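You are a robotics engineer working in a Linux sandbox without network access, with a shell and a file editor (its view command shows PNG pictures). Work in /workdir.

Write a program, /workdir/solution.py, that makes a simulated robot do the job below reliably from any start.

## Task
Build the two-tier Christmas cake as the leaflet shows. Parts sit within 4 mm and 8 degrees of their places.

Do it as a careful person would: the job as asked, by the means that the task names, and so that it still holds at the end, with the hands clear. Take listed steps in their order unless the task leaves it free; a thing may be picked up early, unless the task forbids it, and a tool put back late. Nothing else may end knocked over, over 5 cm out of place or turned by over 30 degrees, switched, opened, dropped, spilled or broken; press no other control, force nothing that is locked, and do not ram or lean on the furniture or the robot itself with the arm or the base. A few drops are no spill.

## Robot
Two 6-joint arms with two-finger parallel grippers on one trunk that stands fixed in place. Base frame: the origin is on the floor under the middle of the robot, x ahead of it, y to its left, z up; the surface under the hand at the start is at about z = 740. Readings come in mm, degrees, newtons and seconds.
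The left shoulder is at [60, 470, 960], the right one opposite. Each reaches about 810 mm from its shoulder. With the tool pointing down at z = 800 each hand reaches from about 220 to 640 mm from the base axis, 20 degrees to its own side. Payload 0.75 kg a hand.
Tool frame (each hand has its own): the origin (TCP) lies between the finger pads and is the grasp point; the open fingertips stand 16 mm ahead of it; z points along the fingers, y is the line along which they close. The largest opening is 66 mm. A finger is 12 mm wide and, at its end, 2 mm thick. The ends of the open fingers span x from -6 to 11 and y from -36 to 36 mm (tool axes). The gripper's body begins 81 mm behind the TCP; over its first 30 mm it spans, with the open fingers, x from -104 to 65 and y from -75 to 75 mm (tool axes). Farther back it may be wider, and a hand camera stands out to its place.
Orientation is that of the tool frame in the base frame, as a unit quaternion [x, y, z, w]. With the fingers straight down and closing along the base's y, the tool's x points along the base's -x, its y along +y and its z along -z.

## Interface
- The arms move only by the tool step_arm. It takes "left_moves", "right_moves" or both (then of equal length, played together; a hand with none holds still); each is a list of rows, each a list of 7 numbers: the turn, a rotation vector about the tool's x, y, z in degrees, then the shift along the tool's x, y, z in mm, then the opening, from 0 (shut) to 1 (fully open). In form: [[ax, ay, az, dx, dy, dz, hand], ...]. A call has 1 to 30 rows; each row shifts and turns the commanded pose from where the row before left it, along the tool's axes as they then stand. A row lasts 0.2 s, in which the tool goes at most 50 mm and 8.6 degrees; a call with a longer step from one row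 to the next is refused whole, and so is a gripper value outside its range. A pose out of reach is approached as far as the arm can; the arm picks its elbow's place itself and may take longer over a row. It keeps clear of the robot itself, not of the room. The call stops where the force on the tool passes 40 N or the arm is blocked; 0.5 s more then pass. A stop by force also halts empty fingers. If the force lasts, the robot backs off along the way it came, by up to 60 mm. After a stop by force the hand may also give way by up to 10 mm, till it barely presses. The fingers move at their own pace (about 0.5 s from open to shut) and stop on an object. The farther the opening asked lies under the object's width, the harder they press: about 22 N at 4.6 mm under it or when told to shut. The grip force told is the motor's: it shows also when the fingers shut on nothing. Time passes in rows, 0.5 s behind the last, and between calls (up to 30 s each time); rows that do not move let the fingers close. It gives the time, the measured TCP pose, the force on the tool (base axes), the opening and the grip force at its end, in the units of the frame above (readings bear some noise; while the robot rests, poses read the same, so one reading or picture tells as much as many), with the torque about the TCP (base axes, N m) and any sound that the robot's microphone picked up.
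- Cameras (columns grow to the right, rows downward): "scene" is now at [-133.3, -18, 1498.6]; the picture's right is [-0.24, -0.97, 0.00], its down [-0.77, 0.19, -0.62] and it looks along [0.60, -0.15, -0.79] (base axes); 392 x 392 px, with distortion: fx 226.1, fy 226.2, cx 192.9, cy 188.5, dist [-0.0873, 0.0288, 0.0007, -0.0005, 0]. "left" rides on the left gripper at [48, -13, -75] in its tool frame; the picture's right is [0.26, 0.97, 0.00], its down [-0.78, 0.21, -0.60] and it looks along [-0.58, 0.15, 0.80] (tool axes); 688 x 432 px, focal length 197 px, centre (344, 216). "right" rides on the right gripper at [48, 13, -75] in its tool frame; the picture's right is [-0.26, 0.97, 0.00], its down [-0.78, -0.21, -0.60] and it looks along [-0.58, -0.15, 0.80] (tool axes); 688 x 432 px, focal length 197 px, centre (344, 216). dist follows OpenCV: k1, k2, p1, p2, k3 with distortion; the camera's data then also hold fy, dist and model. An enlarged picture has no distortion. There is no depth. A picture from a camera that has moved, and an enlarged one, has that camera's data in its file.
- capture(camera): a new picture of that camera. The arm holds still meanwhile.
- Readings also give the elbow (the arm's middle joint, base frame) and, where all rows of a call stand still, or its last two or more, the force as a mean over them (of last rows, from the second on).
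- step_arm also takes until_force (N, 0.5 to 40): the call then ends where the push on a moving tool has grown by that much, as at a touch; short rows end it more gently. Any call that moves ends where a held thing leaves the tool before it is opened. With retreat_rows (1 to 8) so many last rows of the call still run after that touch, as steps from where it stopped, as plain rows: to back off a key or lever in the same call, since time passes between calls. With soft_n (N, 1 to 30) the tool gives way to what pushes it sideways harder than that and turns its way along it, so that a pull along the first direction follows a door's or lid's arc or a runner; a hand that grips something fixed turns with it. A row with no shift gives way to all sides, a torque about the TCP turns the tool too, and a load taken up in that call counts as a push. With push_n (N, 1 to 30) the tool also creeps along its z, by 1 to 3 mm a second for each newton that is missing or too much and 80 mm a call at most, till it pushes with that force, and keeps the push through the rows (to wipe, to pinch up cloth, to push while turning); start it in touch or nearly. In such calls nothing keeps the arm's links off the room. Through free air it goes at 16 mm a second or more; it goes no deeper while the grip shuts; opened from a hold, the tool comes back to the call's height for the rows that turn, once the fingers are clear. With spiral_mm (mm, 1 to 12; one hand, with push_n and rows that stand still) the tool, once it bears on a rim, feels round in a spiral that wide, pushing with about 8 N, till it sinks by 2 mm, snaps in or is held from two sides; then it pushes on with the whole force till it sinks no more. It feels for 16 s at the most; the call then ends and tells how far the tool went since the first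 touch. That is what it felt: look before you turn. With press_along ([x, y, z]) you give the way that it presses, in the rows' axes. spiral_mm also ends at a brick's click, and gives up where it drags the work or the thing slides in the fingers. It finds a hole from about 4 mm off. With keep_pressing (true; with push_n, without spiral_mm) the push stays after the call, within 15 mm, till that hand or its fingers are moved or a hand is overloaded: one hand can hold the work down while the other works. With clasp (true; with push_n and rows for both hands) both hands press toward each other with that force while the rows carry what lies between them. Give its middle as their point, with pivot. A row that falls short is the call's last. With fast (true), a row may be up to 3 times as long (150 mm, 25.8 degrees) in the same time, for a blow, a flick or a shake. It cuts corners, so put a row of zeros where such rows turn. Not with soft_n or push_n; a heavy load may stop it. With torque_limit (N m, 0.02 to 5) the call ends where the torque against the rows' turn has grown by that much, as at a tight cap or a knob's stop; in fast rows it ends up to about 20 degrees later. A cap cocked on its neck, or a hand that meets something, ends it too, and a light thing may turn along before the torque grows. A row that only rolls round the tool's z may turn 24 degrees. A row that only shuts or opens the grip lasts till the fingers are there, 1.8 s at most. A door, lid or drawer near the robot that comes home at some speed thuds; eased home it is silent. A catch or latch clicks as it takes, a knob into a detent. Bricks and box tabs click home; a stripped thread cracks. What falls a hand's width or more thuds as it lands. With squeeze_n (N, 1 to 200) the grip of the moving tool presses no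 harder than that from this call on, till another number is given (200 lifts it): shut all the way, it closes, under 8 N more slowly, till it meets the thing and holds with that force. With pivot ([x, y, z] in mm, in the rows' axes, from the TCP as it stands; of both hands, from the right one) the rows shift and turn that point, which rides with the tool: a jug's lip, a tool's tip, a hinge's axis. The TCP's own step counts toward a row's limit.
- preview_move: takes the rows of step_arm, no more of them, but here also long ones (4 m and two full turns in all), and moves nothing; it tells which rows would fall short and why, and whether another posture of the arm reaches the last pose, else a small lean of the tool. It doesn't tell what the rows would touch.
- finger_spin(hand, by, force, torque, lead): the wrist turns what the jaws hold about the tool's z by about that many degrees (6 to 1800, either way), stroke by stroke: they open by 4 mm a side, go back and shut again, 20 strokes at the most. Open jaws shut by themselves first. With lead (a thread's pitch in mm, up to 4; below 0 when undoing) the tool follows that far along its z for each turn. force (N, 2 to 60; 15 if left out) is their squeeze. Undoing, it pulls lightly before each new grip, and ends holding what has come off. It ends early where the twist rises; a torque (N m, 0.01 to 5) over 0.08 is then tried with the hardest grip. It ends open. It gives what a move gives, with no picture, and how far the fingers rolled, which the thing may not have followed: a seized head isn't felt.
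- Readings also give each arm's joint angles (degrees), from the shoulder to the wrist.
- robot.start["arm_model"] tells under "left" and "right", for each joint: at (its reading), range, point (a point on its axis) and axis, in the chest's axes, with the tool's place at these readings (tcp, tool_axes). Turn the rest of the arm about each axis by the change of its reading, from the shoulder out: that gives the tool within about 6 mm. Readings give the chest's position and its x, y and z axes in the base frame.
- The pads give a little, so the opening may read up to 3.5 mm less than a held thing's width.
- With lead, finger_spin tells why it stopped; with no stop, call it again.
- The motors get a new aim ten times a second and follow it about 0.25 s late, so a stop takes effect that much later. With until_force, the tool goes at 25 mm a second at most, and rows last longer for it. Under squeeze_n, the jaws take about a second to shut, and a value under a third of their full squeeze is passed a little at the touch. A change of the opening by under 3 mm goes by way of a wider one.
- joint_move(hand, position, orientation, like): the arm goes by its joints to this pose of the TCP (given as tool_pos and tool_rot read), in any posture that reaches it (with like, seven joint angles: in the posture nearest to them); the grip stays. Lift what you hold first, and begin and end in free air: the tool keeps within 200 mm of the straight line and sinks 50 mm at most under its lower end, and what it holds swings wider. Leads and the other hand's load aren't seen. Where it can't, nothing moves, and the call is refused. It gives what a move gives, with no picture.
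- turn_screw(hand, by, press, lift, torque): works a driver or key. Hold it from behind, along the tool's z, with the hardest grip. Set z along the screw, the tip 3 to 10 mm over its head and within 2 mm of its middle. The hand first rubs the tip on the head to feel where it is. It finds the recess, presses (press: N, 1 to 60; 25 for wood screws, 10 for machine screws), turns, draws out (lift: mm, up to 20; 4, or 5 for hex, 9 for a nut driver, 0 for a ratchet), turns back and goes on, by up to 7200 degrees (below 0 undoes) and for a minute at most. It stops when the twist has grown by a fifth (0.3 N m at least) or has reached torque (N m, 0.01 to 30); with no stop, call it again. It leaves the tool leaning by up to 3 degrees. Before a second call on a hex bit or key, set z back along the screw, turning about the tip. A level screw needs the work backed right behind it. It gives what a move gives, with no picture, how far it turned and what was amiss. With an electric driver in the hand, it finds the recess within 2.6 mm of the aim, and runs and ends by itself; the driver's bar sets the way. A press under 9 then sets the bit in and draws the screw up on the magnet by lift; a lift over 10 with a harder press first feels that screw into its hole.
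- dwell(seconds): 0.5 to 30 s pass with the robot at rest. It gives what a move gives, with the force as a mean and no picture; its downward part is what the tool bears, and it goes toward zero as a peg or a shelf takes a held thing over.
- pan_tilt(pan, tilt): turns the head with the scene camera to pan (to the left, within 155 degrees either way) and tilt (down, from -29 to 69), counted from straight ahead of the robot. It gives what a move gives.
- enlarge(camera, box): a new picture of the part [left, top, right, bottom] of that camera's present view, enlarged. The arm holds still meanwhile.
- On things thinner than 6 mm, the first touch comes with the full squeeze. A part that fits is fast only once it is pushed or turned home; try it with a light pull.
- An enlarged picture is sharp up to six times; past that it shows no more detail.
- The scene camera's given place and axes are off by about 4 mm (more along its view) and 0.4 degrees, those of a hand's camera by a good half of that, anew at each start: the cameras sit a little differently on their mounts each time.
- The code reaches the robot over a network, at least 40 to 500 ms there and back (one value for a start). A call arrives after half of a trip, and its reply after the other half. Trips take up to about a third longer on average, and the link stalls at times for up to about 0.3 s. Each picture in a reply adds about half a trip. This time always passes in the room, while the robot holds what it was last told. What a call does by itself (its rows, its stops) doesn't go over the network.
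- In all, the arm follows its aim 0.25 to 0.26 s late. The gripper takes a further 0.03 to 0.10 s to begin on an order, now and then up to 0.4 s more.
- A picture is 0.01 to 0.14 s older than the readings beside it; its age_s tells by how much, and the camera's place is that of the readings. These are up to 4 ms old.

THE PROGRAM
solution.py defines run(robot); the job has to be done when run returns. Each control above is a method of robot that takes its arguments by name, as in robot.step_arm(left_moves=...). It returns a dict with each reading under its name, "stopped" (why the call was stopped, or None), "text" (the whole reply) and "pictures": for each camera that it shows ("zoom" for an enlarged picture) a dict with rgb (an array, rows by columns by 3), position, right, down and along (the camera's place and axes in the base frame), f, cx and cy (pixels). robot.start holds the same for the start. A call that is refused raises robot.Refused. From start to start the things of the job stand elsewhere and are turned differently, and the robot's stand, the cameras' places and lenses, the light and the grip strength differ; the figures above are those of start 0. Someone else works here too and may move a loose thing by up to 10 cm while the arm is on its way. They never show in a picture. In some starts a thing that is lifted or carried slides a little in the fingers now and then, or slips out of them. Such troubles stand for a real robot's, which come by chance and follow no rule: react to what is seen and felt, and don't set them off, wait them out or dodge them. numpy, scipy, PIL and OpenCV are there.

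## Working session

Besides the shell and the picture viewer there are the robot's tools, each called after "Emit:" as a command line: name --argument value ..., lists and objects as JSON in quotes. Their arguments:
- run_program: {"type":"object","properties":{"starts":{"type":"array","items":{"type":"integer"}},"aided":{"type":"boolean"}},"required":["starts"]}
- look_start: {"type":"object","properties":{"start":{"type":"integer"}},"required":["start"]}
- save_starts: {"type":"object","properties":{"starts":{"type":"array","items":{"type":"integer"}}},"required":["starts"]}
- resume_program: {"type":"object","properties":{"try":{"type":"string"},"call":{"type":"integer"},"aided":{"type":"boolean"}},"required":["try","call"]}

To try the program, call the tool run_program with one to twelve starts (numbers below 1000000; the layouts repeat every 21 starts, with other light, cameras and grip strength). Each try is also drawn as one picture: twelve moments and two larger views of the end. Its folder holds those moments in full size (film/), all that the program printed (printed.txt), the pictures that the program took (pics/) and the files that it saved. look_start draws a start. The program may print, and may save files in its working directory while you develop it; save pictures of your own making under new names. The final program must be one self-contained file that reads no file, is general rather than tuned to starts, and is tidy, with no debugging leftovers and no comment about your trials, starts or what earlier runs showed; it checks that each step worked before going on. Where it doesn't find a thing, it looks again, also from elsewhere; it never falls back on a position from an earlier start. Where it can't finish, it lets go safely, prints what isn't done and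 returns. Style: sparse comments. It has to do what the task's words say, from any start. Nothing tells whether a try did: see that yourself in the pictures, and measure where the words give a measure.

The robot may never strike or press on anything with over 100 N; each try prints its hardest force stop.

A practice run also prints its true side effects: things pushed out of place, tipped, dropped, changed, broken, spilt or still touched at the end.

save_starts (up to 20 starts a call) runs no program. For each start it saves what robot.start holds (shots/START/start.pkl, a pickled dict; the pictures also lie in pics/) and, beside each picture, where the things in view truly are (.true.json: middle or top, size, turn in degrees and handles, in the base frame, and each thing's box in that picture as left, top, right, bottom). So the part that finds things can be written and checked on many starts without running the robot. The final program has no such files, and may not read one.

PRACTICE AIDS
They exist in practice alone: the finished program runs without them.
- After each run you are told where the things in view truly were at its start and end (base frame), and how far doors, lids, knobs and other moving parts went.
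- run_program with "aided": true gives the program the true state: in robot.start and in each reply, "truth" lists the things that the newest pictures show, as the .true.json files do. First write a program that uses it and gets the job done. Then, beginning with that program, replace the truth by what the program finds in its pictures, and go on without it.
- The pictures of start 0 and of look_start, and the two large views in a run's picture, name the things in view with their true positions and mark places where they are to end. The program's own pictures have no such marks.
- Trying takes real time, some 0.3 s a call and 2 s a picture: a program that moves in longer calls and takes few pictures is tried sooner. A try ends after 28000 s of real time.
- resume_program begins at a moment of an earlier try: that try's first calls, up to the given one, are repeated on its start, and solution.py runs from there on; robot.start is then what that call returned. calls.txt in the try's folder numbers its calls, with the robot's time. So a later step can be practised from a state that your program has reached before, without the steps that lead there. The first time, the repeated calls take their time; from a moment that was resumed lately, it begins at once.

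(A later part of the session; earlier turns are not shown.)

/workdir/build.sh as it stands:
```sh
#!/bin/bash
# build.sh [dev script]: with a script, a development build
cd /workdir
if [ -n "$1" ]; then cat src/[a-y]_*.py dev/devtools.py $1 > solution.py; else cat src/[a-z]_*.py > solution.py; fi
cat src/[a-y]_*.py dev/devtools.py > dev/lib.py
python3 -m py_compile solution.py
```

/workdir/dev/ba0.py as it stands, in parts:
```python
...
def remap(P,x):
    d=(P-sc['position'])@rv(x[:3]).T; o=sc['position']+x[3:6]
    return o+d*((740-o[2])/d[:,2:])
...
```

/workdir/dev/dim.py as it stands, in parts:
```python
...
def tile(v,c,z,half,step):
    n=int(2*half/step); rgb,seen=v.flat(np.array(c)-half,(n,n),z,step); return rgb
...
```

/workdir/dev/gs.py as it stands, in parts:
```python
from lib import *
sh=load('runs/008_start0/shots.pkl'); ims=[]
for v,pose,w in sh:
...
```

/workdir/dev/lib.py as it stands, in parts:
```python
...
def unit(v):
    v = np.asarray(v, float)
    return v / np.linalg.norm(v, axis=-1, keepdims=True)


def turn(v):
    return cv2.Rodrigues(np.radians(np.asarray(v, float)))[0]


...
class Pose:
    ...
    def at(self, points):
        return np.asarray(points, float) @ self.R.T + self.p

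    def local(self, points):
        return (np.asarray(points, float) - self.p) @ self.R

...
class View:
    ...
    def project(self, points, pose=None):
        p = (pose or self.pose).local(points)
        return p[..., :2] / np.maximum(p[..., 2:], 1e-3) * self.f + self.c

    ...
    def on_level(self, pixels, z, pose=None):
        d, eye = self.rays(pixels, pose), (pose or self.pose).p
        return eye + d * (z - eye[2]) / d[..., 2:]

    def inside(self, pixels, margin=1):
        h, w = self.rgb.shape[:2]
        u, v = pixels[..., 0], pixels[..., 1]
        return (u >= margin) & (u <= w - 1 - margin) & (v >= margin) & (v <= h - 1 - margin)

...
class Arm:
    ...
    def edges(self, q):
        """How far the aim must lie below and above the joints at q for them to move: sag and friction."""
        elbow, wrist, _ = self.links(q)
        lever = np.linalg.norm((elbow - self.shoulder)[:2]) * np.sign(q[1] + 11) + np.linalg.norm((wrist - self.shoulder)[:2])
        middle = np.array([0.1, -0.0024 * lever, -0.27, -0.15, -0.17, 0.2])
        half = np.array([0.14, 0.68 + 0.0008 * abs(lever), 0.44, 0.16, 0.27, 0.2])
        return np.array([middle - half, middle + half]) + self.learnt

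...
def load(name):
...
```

Emit:
run_program --starts '[0]'

```text
start 0: the program ran to its end; ended at 153 s after 80 calls; force stops 0; side effects: none; picture: runs/010_start0/film.png
truly, at the start (base frame, mm): large iced cake middle [486.0, -165.0, 778.0], turned -93.0 degrees; cake dowel middle [550.0, 158.0, 807.0], turned -90.0 degrees; cake pillar middle [633.0, 94.0, 765.0], turned -99.0 degrees; sugar fir middle [269.0, 214.0, 762.0], turned 161.0 degrees; cake candle middle [338.0, 158.0, 776.0], turned -90.0 degrees; cake dowel middle [550.0, 106.0, 807.0], turned -90.0 degrees; cake pillar middle [359.0, 238.0, 752.0], turned -10.0 degrees; sugar fir middle [511.0, 239.0, 748.0], turned 45.0 degrees; cake candle middle [338.0, 106.0, 776.0], turned -90.0 degrees; cake dowel middle [550.0, 54.0, 807.0], turned -90.0 degrees; cake pillar middle [620.0, 178.0, 765.0], turned 33.0 degrees; sugar fir middle [598.0, 224.0, 762.0], turned -168.0 degrees; cake candle middle [340.0, 56.0, 776.0], turned -90.0 degrees; cake dowel middle [550.0, 2.0, 807.0], turned -90.0 degrees; cake pillar middle [491.0, 95.0, 783.0], turned -172.0 degrees; sugar fir middle [557.0, 215.0, 762.0], turned -169.0 degrees
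truly, at the end (base frame, mm): large iced cake middle [493.0, -163.0, 778.0], turned -95.0 degrees; cake dowel middle [550.0, 158.0, 807.0], turned -90.0 degrees; cake pillar middle [633.0, 94.0, 765.0], turned -99.0 degrees; sugar fir middle [269.0, 214.0, 762.0], turned 161.0 degrees; cake candle middle [338.0, 158.0, 776.0], turned -90.0 degrees; cake dowel middle [550.0, 106.0, 807.0], turned -90.0 degrees; cake pillar middle [359.0, 238.0, 752.0], turned -10.0 degrees; sugar fir middle [511.0, 239.0, 748.0], turned 45.0 degrees; cake candle middle [338.0, 106.0, 776.0], turned -90.0 degrees; cake dowel middle [550.0, 54.0, 807.0], turned -90.0 degrees; cake pillar middle [620.0, 178.0, 765.0], turned 33.0 degrees; sugar fir middle [598.0, 224.0, 762.0], turned -168.0 degrees; cake candle middle [340.0, 56.0, 776.0], turned -90.0 degrees; cake dowel middle [550.0, 2.0, 807.0], turned -90.0 degrees; cake pillar middle [491.0, 95.0, 783.0], turned -172.0 degrees; sugar fir middle [557.0, 215.0, 762.0], turned -169.0 degrees
calibration 16 0.18469528796564377 [array([ 0.28, -0.14,  0.13, -0.76,  1.15, -2.33, -1.63,  0.13,  0.18,  0.14,  0.06,  2.64, -0.69, -1.41,  0.08, -0.26,  0.02]), array([-0.58, -0.45,  0.23,  2.2 ,  1.76,  0.26,  1.56, -0.88, -0.2 ,  0.24,  0.41,  0.64, -1.4 ,  1.96,  0.03,  0.12,  0.01])]
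[ 64.93  39.2  111.15 -87.81  40.89 -42.16] [ 65.11  18.58 110.48 -67.11  46.56 -71.13]
   err [-1.72  0.91  0.68]
over 66.0 [ 0.6  0.1 -1.6] [ 373.86 -123.58  790.54]
   err [-0.31  1.55  2.62]
at 66.0 [-1.8 -1.5  1. ] [ 375.25 -122.92  765.47]
   err [-0.42  0.65 -0.08]
d6 66.0 [ 1.1  0.2 -1. ] [ 361.2  -123.83  762.79]
   err [-0.35  1.13  0.9 ]
d-5 66.0 [-0.2  1.1 -1.6] [ 350.22 -123.42  763.65]
shut 66.1 [ 0.6  3.3 -0.1] [ 350.06 -123.45  763.49]
up 66.1 [-1.   1.2 -4.8] [ 355.07 -127.6   820.94]
moved 66.1 [ 0.   0.6 -3.3] [ 354.52 -125.01  822.04]
waited 66.1 [-0.2  0.  -3.8] [ 354.86 -124.38  822.91]
   err [-0.19 -0.04 -2.05]
down 65.7 [ 0.3 -2.7  0.1] [ 355.25 -124.6   763.24]
away 65.7 [1.2 0.4 0.1] [ 376.09 -124.76  875.6 ]
```

```bash
cd /workdir && cat > dev/v9.py <<'E'
import sys; sys.path.insert(0,'dev')
from lib import *
s=load(sys.argv[1]+'/shots.pkl')
def lab(i,t):
    i=np.ascontiguousarray(i); cv2.putText(i,t,(3,14),0,0.5,(255,255,0),1); return i
a=[lab(cv2.resize(x[1].rgb,(300,300),interpolation=cv2.INTER_AREA),x[0]) for x in s]
b=[cv2.resize(x[2].rgb[:,128:560],(300,300),interpolation=cv2.INTER_AREA) for x in s]
while len(a)%5: a.append(a[0]*0); b.append(b[0]*0)
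im=np.vstack([np.hstack(l[i:i+5]) for i in range(0,len(a),5) for l in (a,b)])
cv2.imwrite('pics/v9.png',im[...,::-1])
E
python3 dev/v9.py runs/010_start0
```

```text
(no output)
```

View /workdir/pics/v9.png

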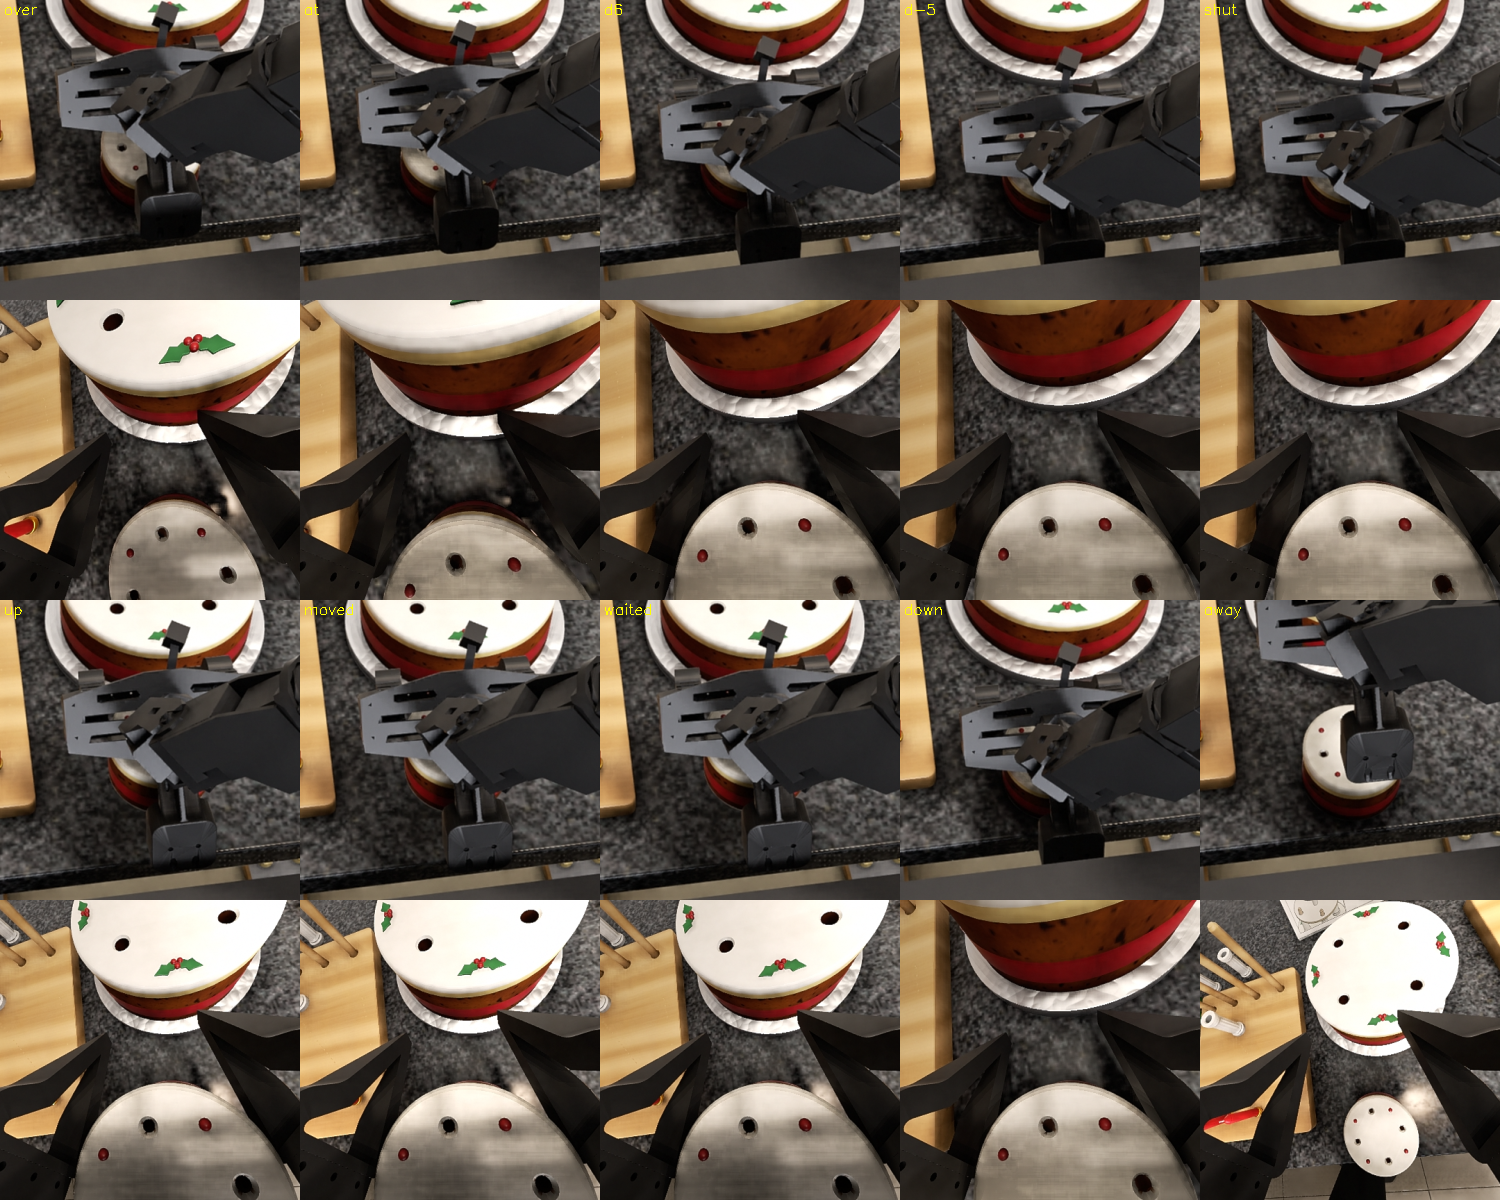

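```bash
cd /workdir && cat > dev/pn.py <<'E'
import sys; sys.path.insert(0,'dev')
from lib import *
s=load('runs/010_start0/shots.pkl')
from scipy import ndimage as ni
ims=[]
for tag,h,v,pose in s:
    im=v.rgb.astype(int); g=cv2.cvtColor(v.rgb,cv2.COLOR_RGB2GRAY)
    bh=cv2.morphologyEx(g,cv2.MORPH_BLACKHAT,cv2.getStructuringElement(cv2.MORPH_ELLIPSE,(41,41)))
    lab,n=ni.label(bh>55); out=[]
    for i in range(1,n+1):
        m=lab==i
        if 15<m.sum()<900:
            ring=ni.binary_dilation(m,iterations=6)&~ni.binary_dilation(m,iterations=3)
            r,c=ni.center_of_mass(m)
            if g[ring].min()>70 and r>250:
                red=im[m].mean(0); p=v.on_level([c,r],790)
                out.append((red[0]>1.8*red[1],c,r))
    print(tag,pose.p.round(1),[(int(a),round(b),round(c),v.on_level([b,c],790+(pose.p[2]-763.5)*(tag in('up','moved','waited')))[:2].round(1)) for a,b,c in out])
    ims.append(v.rgb)
cv2.imwrite('pics/a.png',np.vstack([np.hstack([ims[1],ims[2]]),np.hstack([ims[5],ims[9]])])[...,::-1])
E
python3 dev/pn.py
```

```text
over [ 373.9 -123.6  790.5] [(0, 540, 256, array([ 340.9, -189.4])), (0, 572, 260, array([ 338. , -198.3])), (0, 554, 268, array([ 336.4, -192.2])), (0, 362, 336, array([ 321.7, -120.2])), (1, 418, 334, array([ 320.1, -141.2])), (1, 315, 364, array([313.4, -99.2])), (0, 456, 396, array([ 299.6, -149.3])), (0, 319, 425, array([292.6, -97.7]))]
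at [ 375.2 -122.9  765.5] [(0, 586, 262, array([ 342.9, -181.8])), (0, 563, 268, array([ 342.2, -176.8])), (0, 352, 379, array([ 321.6, -119.4])), (1, 436, 380, array([ 320.1, -141. ])), (1, 286, 418, array([313.4, -98.9]))]
d6 [ 361.2 -123.8  762.8] [(0, 340, 327, array([ 321.8, -119.7])), (1, 423, 324, array([ 320.1, -141.2])), (1, 275, 368, array([313.4, -99.1])), (0, 479, 413, array([ 300.4, -148.6]))]
d-5 [ 350.2 -123.4  763.7] [(0, 342, 326, array([ 310.6, -119.9])), (1, 423, 323, array([ 309. , -141.2])), (1, 277, 366, array([302.4, -99.1])), (0, 477, 412, array([ 289.2, -148.5]))]
shut [ 350.1 -123.5  763.5] [(0, 342, 326, array([ 310.5, -119.9])), (1, 423, 323, array([ 308.9, -141.2])), (1, 277, 366, array([302.3, -99.2])), (0, 477, 412, array([ 289.2, -148.5]))]
up [ 355.1 -127.6  820.9] [(0, 546, 255, array([ 325.8, -177.8])), (0, 573, 264, array([ 322.9, -182.7])), (0, 446, 287, array([ 321.8, -152.9])), (0, 342, 323, array([ 316.3, -123.7])), (1, 425, 326, array([ 313.1, -145.4])), (1, 277, 366, array([ 307.6, -102.8]))]
moved [ 354.5 -125.   822. ] [(0, 577, 262, array([ 322.3, -180.9])), (0, 447, 287, array([ 321. , -150.4])), (0, 342, 324, array([ 315.7, -121. ])), (1, 426, 326, array([ 312.4, -142.9])), (1, 277, 366, array([ 307.1, -100.1])), (0, 2, 375, array([313.5,  10.6]))]
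waited [ 354.9 -124.4  822.9] [(0, 578, 263, array([ 322.5, -180.2])), (0, 446, 287, array([ 321.4, -149.6])), (0, 342, 324, array([ 315.9, -120.5])), (1, 423, 324, array([ 313.3, -141.8])), (1, 276, 366, array([307.3, -99.5]))]
down [ 355.2 -124.6  763.2] [(0, 342, 325, array([ 316. , -120.7])), (1, 423, 323, array([ 314.2, -142.1])), (1, 276, 366, array([ 307.7, -100. ]))]
away [ 376.1 -124.8  875.6] [(0, 594, 262, array([ 322.7, -274.5])), (0, 580, 282, array([ 311.2, -261.5])), (0, 375, 304, array([ 315.8, -120.8])), (1, 402, 302, array([ 314.5, -141.9])), (1, 351, 318, array([308. , -99.9])), (0, 419, 328, array([ 294.2, -150.1])), (0, 355, 348, array([285.9, -99.2])), (1, 424, 361, array([ 272.5, -148.3])), (0, 399, 376, array([ 264.5, -128.2])), (1, 369, 376, array([ 265.9, -106.2]))]
```

View /workdir/pics/a.png

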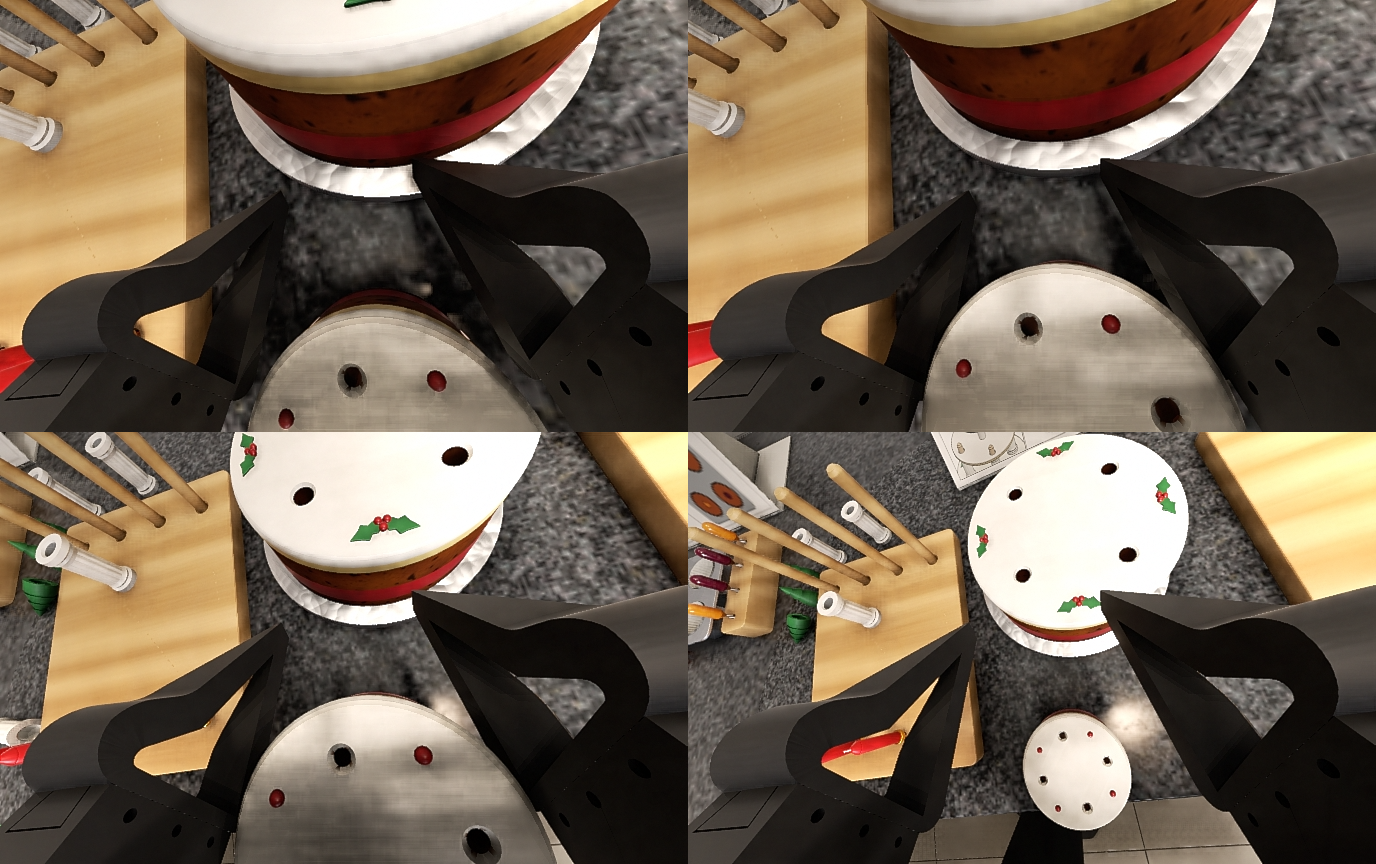

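```bash
cd /workdir && cat > dev/sv.py <<'E'
import sys; sys.path.insert(0,'dev')
from lib import *
ims=[]
for r in sys.argv[1:]:
    d=load(r+'/cal.pkl'); s=d['survey']
    print([v.rgb.shape for v in s][:1],[round(v.f) for v in s], s[0].pose.p)
    ims.append(np.vstack([np.hstack([s[i].rgb for i in (0,2,3,1)]),np.hstack([s[i].rgb for i in (4,6,7,5)])]))
cv2.imwrite('pics/a.png',np.vstack(ims)[...,::-1])
E
python3 dev/sv.py runs/007_start17 runs/007_start10
```

```text
[(392, 392, 3)] [956, 955, 993, 992, 820, 888, 883, 905] [-126.11   -7.57 1494.48]
[(392, 392, 3)] [969, 1045, 1032, 1057, 813, 866, 873, 888] [-134.23   -8.63 1496.26]
```

View /workdir/pics/a.png

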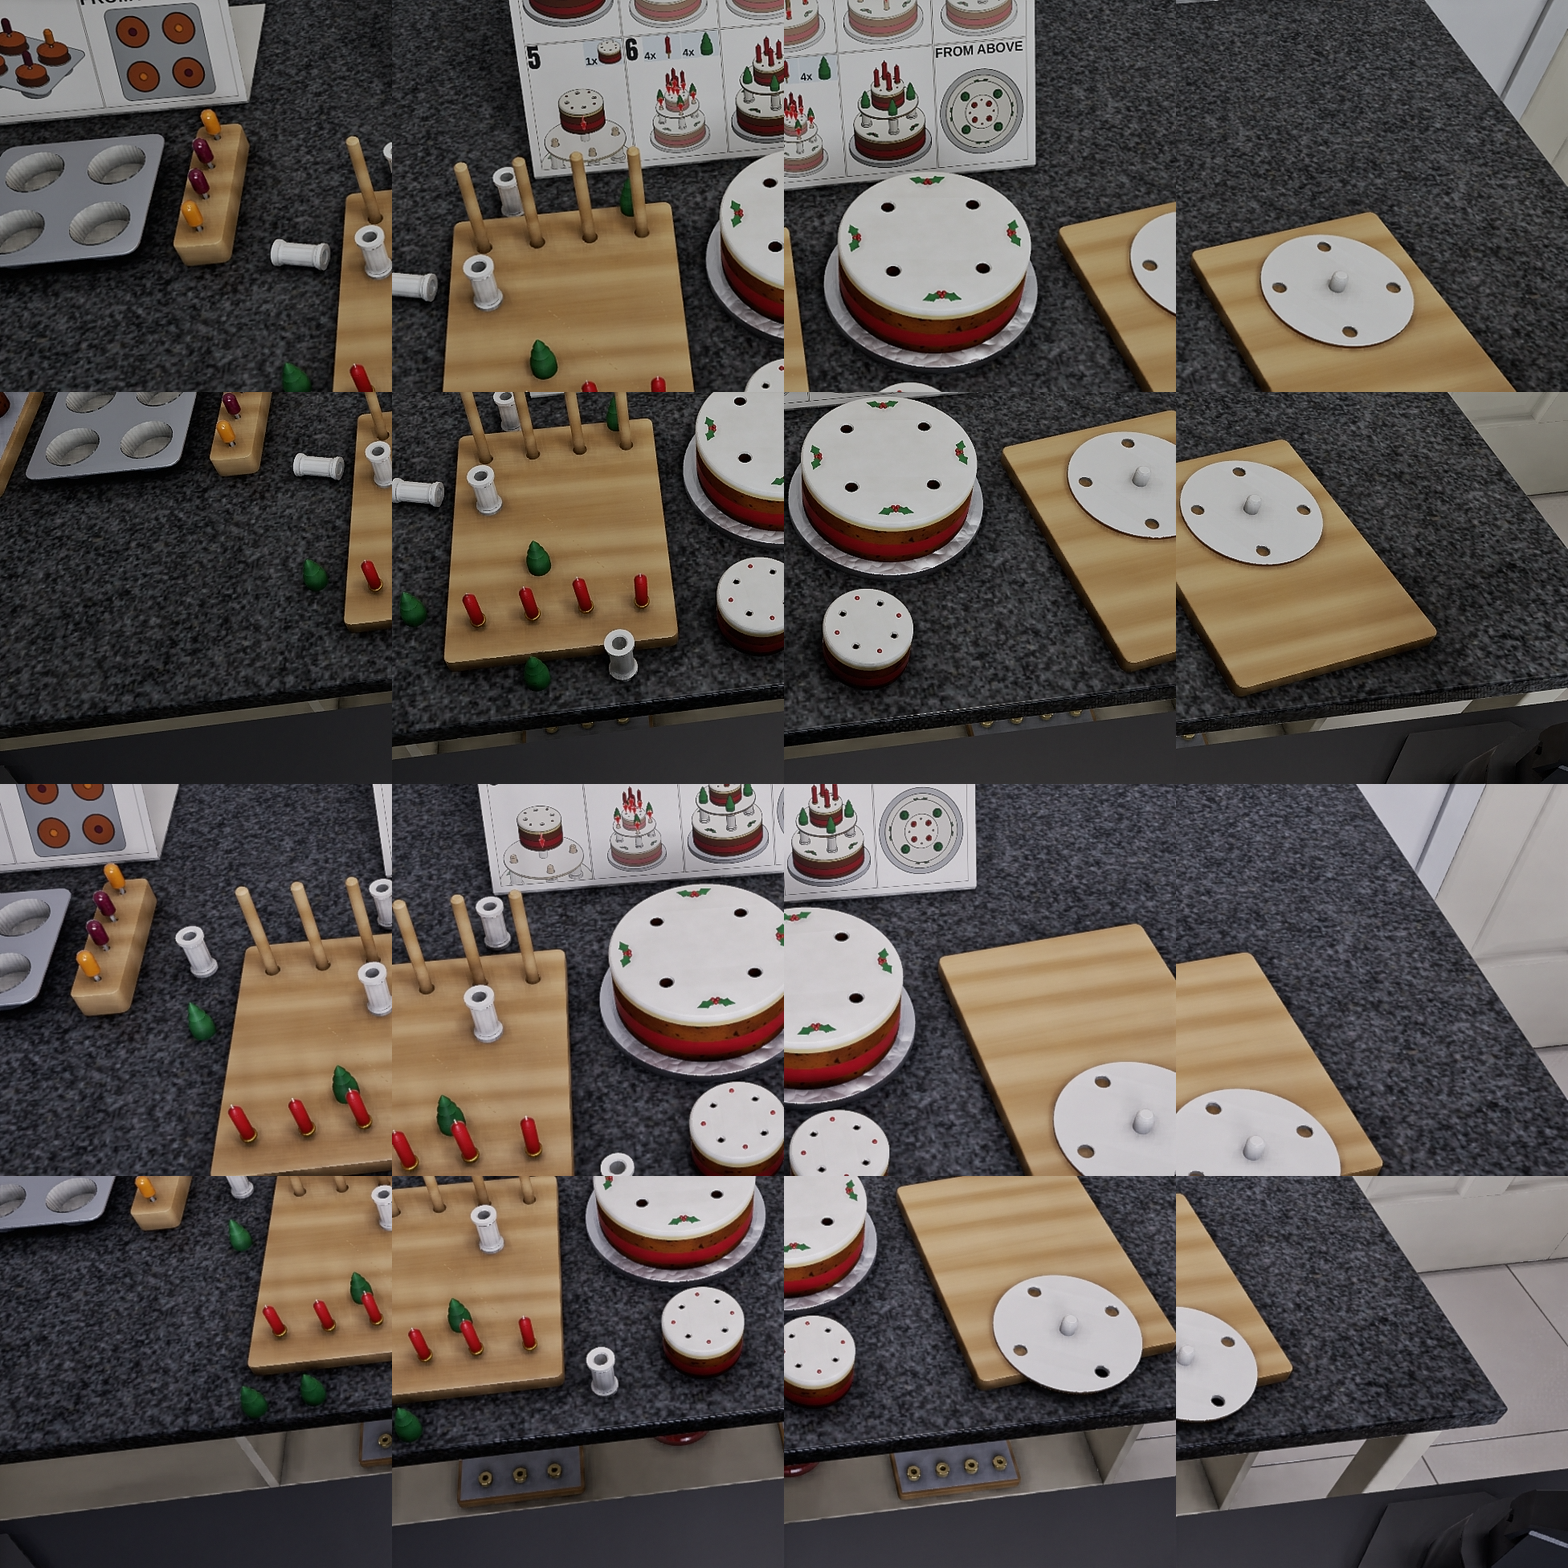

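```bash
cd /workdir && cat dev/t2.py | head -40; ls runs/008_start0; cat dev/dim.py | head -40; python3 - <<'E'
import json,glob
t=json.load(open(glob.glob('shots/0/pics/*scene.true.json')[0]))
print(json.dumps(t)[:1500])
E
```

```text
def run(robot):
    rig=Rig(robot); t0=time.time()
    rig.calibrate(); L,R=rig.arms
    dump('cal.pkl',dict(survey=rig.survey,arms=rig.arms,head=rig.head,fix=rig.head_fix,chart=rig.chart))
    rig.travel(L,rig.parked(L))
    shots=[]
    P=np.array([400,-100,1150.]); d=unit(P-rig.head.pose.p); z=unit(np.cross(UP,d))
    for k,y in enumerate((d,np.cross(d,z))):
        for sg in (1,-1):
            q=R.joints_for(Pose(P,np.array([np.cross(sg*y,z),sg*y,z]).T))
            if q is None or abs(q[5])>160: continue
            rig.travel(R,q)
            for w in (66,12):
                rig.set_grip(R,w); rig.hand_view(R)
                shots.append((rig.head_view(R.pose.at([0,0,-80]),330),R.pose,w))
                shots.append((rig.head_view(R.pose.at([0,0,-30]),130),R.pose,w))
    dump('shots.pkl',shots); rig.set_grip(R,66)
    def rep(tag,goal):
        qe=R.q.copy(); rig.hand_view(R); print(tag,R.pose.p-goal.p,turn_of(R.pose.R@goal.R.T),'q',R.q-R.joints_for(goal),'enc',qe-R.q); R.learn(0.6)
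    for P,az,lean in (([450,-200,930],35,10),([560,-120,930],35,45),([540,-260,930],0,30),([350,-30,900],50,25)):
        g=Pose(P,tool_axes(az,lean))
        rig.travel(R,R.joints_for(g.shifted(UP*60)))
        rig.glide(R,g,12); rep('hover',g)
        rig.glide(R,g); rep(' fix',g)
        g=g.shifted([1.5,-1,-3]); rig.glide(R,g); rep(' nudge',g)
        for dz in (8,20,30):
            g=g.shifted(-UP*dz); rig.glide(R,g,4); rep(' down',g)
        rig.glide(R,g.shifted(UP*100),15)
    print(R.learnt)
cal.pkl
calls.txt
film
film.png
pics
printed.txt
shots.pkl
solution.py
from lib import *
import sys
def tile(v,c,z,half,step):
    n=int(2*half/step); rgb,seen=v.flat(np.array(c)-half,(n,n),z,step); return rgb
def blobs(rgb,c,half,step,th):
    g=rgb.min(2); w=(g>th).astype('u1')
    n,lab,st,cen=cv2.connectedComponentsWithStats(w); k=1+np.argmax(st[1:,4])
    n,lab,s2,cen=cv2.connectedComponentsWithStats((lab!=k).astype('u1'))
    P=[(cen[i][::-1]*step+np.array(c)-half,2*np.sqrt(s2[i,4]/np.pi)*step) for i in range(1,n) if 10<s2[i,4]*step**2<250 and s2[i,4]>0.65*s2[i,2]*s2[i,3] and (np.ptp(rgb[lab==i].mean(0))<60 or half>80)]
    return P,st[k,2:4]*step
ims=[]
for s,L in ((0,(('large',(480,-165),816,100),('small',(296,-126),790,50),('plate',(412,-546),762,90))),(17,(('large',(501,-162),816,105),('small',(318,-110),790,55),('plate',(475,-435),762,95)))):
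  d=load(f'runs/007_start{s}/cal.pkl'); R=d['arms'][1]
  for x in d['sight']: x[1].pose=R.true_pose(x[1].q)*R.eye
  for name,c,z,half in L:
    step=half/225; obs=[]
    for v in d['survey']+[s[1] for s in d['sight'] if s[0]=='right']:
        if not v.inside(v.project(np.array([*c,z])),40) or v.pose.local([*c,z])[2]<0: continue
        t=tile(v,c,z,half,step)
        B,sz=blobs(t,c,half,step,np.percentile(t.min(2),80)*0.7)
        if len(B)==4:
            P=np.array([b[0] for b in B]); m=P.mean(0); obs.append((v.pose.p,unit(np.r_[m,z]-v.pose.p)))
            print(name,v.camera,v.pose.p,m,np.linalg.norm(P-m,axis=1).mean().round(2),np.array([b[1] for b in B]),sz); ims.append(t)
    if len(obs)>1:
        A=sum(np.eye(3)-np.outer(u,u) for o,u in obs); print('   tri',np.linalg.solve(A,sum((np.eye(3)-np.outer(u,u))@o for o,u in obs)))
{"time_s": 0.0, "things": [{"name": "large iced cake", "centre": [486.0, -165.0, 778.0], "size": [210.0, 210.0, 76.0], "yaw": -93.0, "tilt": 0, "foot_top_z": [740.0, 816.0], "box": [168, 155, 217, 202]}, {"name": "cake dowel", "centre": [550.0, 158.0, 807.0], "size": [12.0, 12.0, 128.0], "yaw": -90.0, "tilt": 0, "foot_top_z": [743.0, 871.0], "box": [111, 173, 117, 184]}, {"name": "cake pillar", "centre": [633.0, 94.0, 765.0], "size": [27.0, 27.0, 50.0], "yaw": -99.0, "tilt": 0, "foot_top_z": [740.0, 790.0], "box": [125, 159, 133, 172]}, {"name": "sugar fir", "centre": [269.0, 214.0, 762.0], "size": [23.0, 23.0, 44.0], "yaw": 161.0, "tilt": 0, "foot_top_z": [740.0, 784.0], "box": [100, 241, 108, 250]}, {"name": "cake candle", "centre": [338.0, 158.0, 776.0], "size": [15.0, 15.0, 67.0], "yaw": -90.0, "tilt": 3, "foot_top_z": [743.0, 810.0], "box": [113, 218, 119, 226]}, {"name": "cake dowel", "centre": [550.0, 106.0, 807.0], "size": [12.0, 12.0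, 128.0], "yaw": -90.0, "tilt": 0, "foot_top_z": [743.0, 871.0], "box": [120, 162, 130, 181]}, {"name": "cake pillar", "centre": [359.0, 238.0, 752.0], "size": [27.0, 27.0, 50.0], "yaw": -10.0, "tilt": 90, "foot_top_z": [735.0, 770.0], "box": [89, 222, 104, 230]}, {"name": "sugar fir", "centre": [511.0, 239.0, 748.0], "size": [23.0, 23.0, 44.0], "yaw": 45.0, "tilt": 109, "foot_top_z": [727.0, 769.0], "box": [95, 189, 103, 199]}, {"name": "cake candle", "centre": [338.0, 106.0, 776.0], "size": [15.0, 15.0, 67.0], "yaw": -90.0, "tilt": 3, "
```

```bash
cd /workdir && cat > src/d_shapes.py <<'E'


# ---------------------------------------------------------------- round shapes and their outlines in pictures

def ramp(x, zero, one):
    return np.clip((x - zero) / (one - zero), 0, 1)


def tint(view, name):
    """How much each pixel has the named colour, from 0 to 1."""
    cache = view.__dict__.setdefault("tints", {})
    if name not in cache:
        rgb = cv2.GaussianBlur(view.rgb.astype(np.float32), (0, 0), 0.6)
        r, g, b = rgb.transpose(2, 0, 1)
        high, low = rgb.max(2), rgb.min(2)
        if name == "green":
            share = ramp((g - np.maximum(r, b)) / (g + 12), 0.05, 0.25)
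        elif name == "red":
            share = ramp((r - np.maximum(g, b)) / (r + 15), 0.33, 0.55)
        elif name == "wood":
            share = ramp((r - b) / (r + 15), 0.16, 0.34) * ramp((r - g) / (r + 15), 0.5, 0.38) * ramp((r - g) / (r + 15), -0.08, -0.02)
        else:
            top = np.percentile(low, 99.5)
            share = ramp((high - low) / (high + 15), 0.32, 0.18) * ramp(low / top, 0.3, 0.55)
        cache[name] = share.astype(np.float32)
    return cache[name]


def sample(image, pixels):
    flat = pixels.reshape(-1, 2).astype(np.float32)
    padded = np.resize(flat, (len(flat) // 256 + 1, 256, 2))
    values = cv2.remap(image, padded, None, cv2.INTER_LINEAR, borderMode=cv2.BORDER_REPLICATE)
    return values.reshape(-1)[:len(flat)].reshape(pixels.shape[:-1])


class Shape:
    """A body of revolution; the profile lists (height, radius) of its coloured part from the foot up."""

    def __init__(self, name, colour, length, radius, profile):
        self.name, self.colour, self.length, self.radius = name, colour, length, radius
        self.profile = np.array(profile, float)
        self.corners = np.array([(profile[0][0], 0), *profile, (profile[-1][0], 0)], float)
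        run = np.diff(self.corners, axis=0)
        self.normals = unit(np.c_[-run[:, 1], run[:, 0]])

    def radius_at(self, h):
        return np.interp(h, *self.profile.T, left=0, right=0)

    def outline(self, pose, eye):
        """Points of the outline seen from the eye, with their outward normals."""
        e = pose.local(eye)
        far, spacing = np.hypot(e[0], e[1]), max(self.radius / 7, 1.5)
        lead = self.normals[:, 0] * (e[2] - self.corners[:-1, 0]) - self.normals[:, 1] * self.corners[:-1, 1]
        rows = []
        for i, (nh, nr) in enumerate(self.normals):
            a, b = self.corners[i:i + 2]
            if abs(lead[i]) < nr * far:
                count = int(np.linalg.norm(b - a) / spacing)
                for t, side in itertools.product((np.arange(count) + 0.5) / max(count, 1), (-1, 1)):
                    rows.append([[*(a + t * (b - a)), nh, nr, side * np.arccos(-lead[i] / (nr * far))]])
            if i and np.linalg.det(self.normals[i - 1:i + 1]) < 0:
                psi = np.linspace(0, 2 * np.pi, int(2 * np.pi * a[1] / spacing) + 2)[1:]
                facing = self.normals[i - 1:i + 1, 1] * far * np.cos(psi)[:, None] + lead[i - 1:i + 1]
                rim = facing.prod(1) < 0
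                if rim.any():
                    normal = unit(np.abs(facing[rim, ::-1]) @ self.normals[i - 1:i + 1])
                    rows.append(np.c_[np.tile(a, (rim.sum(), 1)), normal, psi[rim]])
        h, r, nh, nr, psi = np.concatenate(rows).T
        psi = psi + np.arctan2(e[1], e[0])
        points = np.c_[r * np.cos(psi), r * np.sin(psi), h]
        normals = np.c_[nr * np.cos(psi), nr * np.sin(psi), nh]
        probe = (points + 0.6 * normals)[:, None] + unit(points - e)[:, None] * np.linspace(-50, 50, 51)[:, None]
        clear = (np.hypot(probe[..., 0], probe[..., 1]) >= self.radius_at(probe[..., 2])).all(1)
        return pose.at(points[clear]), normals[clear] @ pose.R.T


def find_edges(view, colour, points, normals, reach):
    """For each outline point: how far out the colour ends, how clearly, and the size of a pixel there."""
    pixel = np.maximum(view.pose.local(points)[:, 2], 1) / view.f
    size = np.median(pixel)
    window = max(1.5 * size, min(reach / 3, 2.5), 0.5)
    step = window / 4
    count = int(max(reach, 1.5 * size) / step) + 1
    offsets = np.arange(-count - 4, count + 5) * step
    pixels = view.project(points[:, None] + normals[:, None] * offsets[:, None])
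    line = np.cumsum(sample(tint(view, colour), pixels), 1)
    drop = (line[:, 3:-5] - np.c_[np.zeros(len(line)), line[:, :-9]] - line[:, 8:] + line[:, 4:-4]) / 4
    best = np.argmax(drop[:, 1:-1] * (1 - 0.3 * np.linspace(-1, 1, 2 * count - 1) ** 2), 1) + 1
    before, peak, after = (drop[np.arange(len(drop)), best + k] for k in (-1, 0, 1))
    shift = np.clip((after - before) / np.maximum(4 * peak - 2 * before - 2 * after, 1e-3), -0.7, 0.7)
    seen = view.inside(pixels).all(1) & (pixel > 20 / view.f)
    return (best - count + shift) * step, ramp(peak, 0.12, 0.5) * seen, pixel, seen


def fit_pose(shape, pose, views, doubt, axes=np.eye(3), pivot=None, reaches=(9, 6, 3, 2, 1.5)):
    """Moves the pose till the outline lies on the pictures' edges. The doubt (three shifts, three turns
    along the axes) tells how far it may be off. Gives the pose and the share of the outline met in each view."""
    pivot = pose.at([0, 0, shape.profile[[0, -1], 0].mean()]) if pivot is None else pivot
    prior = np.diag(1 / np.concatenate([doubt, np.full(len(views), 0.3)]) ** 2)
    x, now, met = np.zeros(6 + len(views)), pose, [0.0] * len(views)
    for reach in reaches:
        found = []
        for i, view in enumerate(views):
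            points, normals = shape.outline(now, view.pose.p)
            offset, clear, pixel, seen = find_edges(view, shape.colour, points, normals, reach)
            slope = np.zeros((len(points), len(x)))
            slope[:, :3] = normals @ axes
            slope[:, 3:6] = np.radians(np.cross(points - pivot - axes @ x[:3], normals)) @ axes
            aim = offset + slope @ x
            slope[:, 6 + i] = 1
            found.append((slope, aim, clear, np.hypot(0.5 * pixel, 0.3)))
            close = np.abs(offset - x[6 + i]) < np.hypot(pixel, 0.8)
            met[i] = ((clear > 0.4) & close).sum() / seen.sum() if seen.mean() > 0.4 else np.nan
        slope, aim, clear, noise = (np.concatenate(column) for column in zip(*found))
        for scale in (reach, reach / 2, reach / 3, reach / 4, reach / 4):
            weight = clear / (1 + ((aim - slope @ x) / np.hypot(scale, noise)) ** 2) ** 2 / (2 * noise) ** 2
            x = np.linalg.solve(slope.T * weight @ slope + prior, slope.T * weight @ aim)
        R = turn(axes @ x[3:6])
        now = Pose(pivot + axes @ x[:3] + R @ (pose.p - pivot), R @ pose.R)
    return now, np.array(met)


DOWEL = Shape("dowel", "wood", 128, 6, [(0, 4), (2.5, 6), (125.5, 6), (128, 4)])
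PILLAR = Shape("pillar", "white", 50, 13.5, [(0, 13.5), (5, 13.5), (5.1, 11), (44.9, 11), (45, 13.5), (50, 13.5)])
FIR = Shape("fir", "green", 44, 11.5, [(0, 11.5), (8, 11.5), (44, 1)])
CANDLE = Shape("candle", "red", 67, 7.5, [(19, 5.5), (62, 5.5)])
E
cat > dev/devtools.py <<'E'


import pickle, time
np.set_printoptions(precision=2, suppress=True, linewidth=170)
def dump(name, obj):
    def plain(o):
        if isinstance(o, Shape): return {'__shape__': [k for k, v in globals().items() if v is o and k.isupper()][0]}
        if type(o).__name__ in ('Pose','View','Arm','Part','Grasp','Scene','Board'):
            return {'__cls__': type(o).__name__, **{k: plain(v) for k, v in o.__dict__.items() if k not in ('robot','tints','rig')}}
        if isinstance(o, dict): return {k: plain(v) for k, v in o.items()}
        if isinstance(o, (list, tuple)): return [plain(v) for v in o]
        return o
    pickle.dump(plain(obj), open(name, 'wb'))
def load(name):
    def rich(o):
        if isinstance(o, dict) and '__shape__' in o: return globals()[o['__shape__']]
        if isinstance(o, dict) and '__cls__' in o:
            x = object.__new__(globals()[o['__cls__']]); x.__dict__.update({k: rich(v) for k, v in o.items() if k != '__cls__'}); return x
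        if isinstance(o, dict): return {k: rich(v) for k, v in o.items()}
        if isinstance(o, list): return [rich(v) for v in o]
        return o
    return rich(pickle.load(open(name, 'rb')))
def overlay(view, items, size=250, crop=True, text=''):
    """items: (shape, pose[, colour])"""
    P=[view.project(it[0].outline(it[1],view.pose.p)[0]) for it in items]
    h,w=view.rgb.shape[:2]
    if crop:
        a=np.concatenate(P); c=(a.min(0)+a.max(0))/2; r=np.ptp(a,axis=0).max()*0.65+6; s=size/(2*r); o=c-r; shape=(size,size)
    else: s=size/h; o=np.array([-.5,-.5]); shape=(int(w*s),size)
    im=cv2.warpAffine(view.rgb,np.array([[s,0,-o[0]*s],[0,s,-o[1]*s]]),shape,flags=cv2.INTER_CUBIC)
    for it,p in zip(items,P):
        for u in (p-o)*s:
            if np.abs(u).max()<5000: cv2.circle(im,(int(round(u[0])),int(round(u[1]))),1 if size>200 and crop else 0,it[2] if len(it)>2 else (255,0,255),-1)
    cv2.putText(im,text,(2,12),0,0.42,(0,255,255),1)
    return im
def sheet(ims, cols, name='/workdir/pics/a.png'):
    H=max(i.shape[0] for i in ims);W=max(i.shape[1] for i in ims)
    ims=[cv2.copyMakeBorder(i,0,H-i.shape[0],0,W-i.shape[1],0) for i in ims]
    while len(ims)%cols: ims.append(ims[0]*0)
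    cv2.imwrite(name,np.vstack([np.hstack(ims[i:i+cols]) for i in range(0,len(ims),cols)])[...,::-1])
E
./build.sh dev/t4.py; cat > dev/f0.py <<'E'
from lib import *
import json,glob
d=load('runs/010_start0/cal.pkl'); S=d['survey']
T=json.load(open(glob.glob('shots/0/pics/*scene.true.json')[0]))['things']
ims=[]
for t in T:
    sh={'cake dowel':DOWEL,'cake pillar':PILLAR,'sugar fir':FIR,'cake candle':CANDLE}.get(t['name'])
    if sh is None or t['tilt']>20: continue
    p=Pose(np.array(t['centre'])-[7,-1,sh.length/2])
    c=p.at([0,0,sh.length/2]); v=min(S,key=lambda v:np.abs(v.project(c)-196).max())
    t0=time.time(); f,m=fit_pose(sh,p,[v],[10,10,.1,.1,.1,.1])
    print(sh.name,f.p,f.p-p.p,m,round(time.time()-t0,3)); ims.append(overlay(v,[(sh,f)],200))
sheet(ims,7)
E
python3 dev/f0.py
```

```text
dowel [545.31 159.85 743.  ] [2.31 0.85 0.  ] [0.53] 0.035
pillar [628.01  95.23 740.  ] [ 2.01  0.23 -0.  ] [1.] 0.028
fir [264.75 216.65 740.  ] [2.75 1.65 0.  ] [0.96] 0.025
candle [330.18 159.13 742.5 ] [-0.82  0.13  0.  ] [0.84] 0.024
dowel [543.71 107.12 743.  ] [0.71 0.12 0.  ] [0.53] 0.014
candle [334.75 108.46 742.5 ] [3.75 1.46 0.  ] [0.82] 0.008
dowel [543.6   55.28 743.  ] [0.6  0.28 0.  ] [0.53] 0.015
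pillar [615.53 179.45 740.  ] [2.53 0.45 0.  ] [0.81] 0.009
fir [596.56 226.9  740.  ] [5.56 1.9  0.  ] [0.74] 0.025
candle [335.87  58.1  742.5 ] [2.87 1.1  0.  ] [0.79] 0.008
dowel [543.2    3.35 743.  ] [0.2  0.35 0.  ] [0.53] 0.015
pillar [485.7   96.33 758.  ] [ 1.7   0.33 -0.  ] [0.96] 0.009
fir [551.52 216.93 740.  ] [1.52 0.93 0.  ] [0.78] 0.008
```

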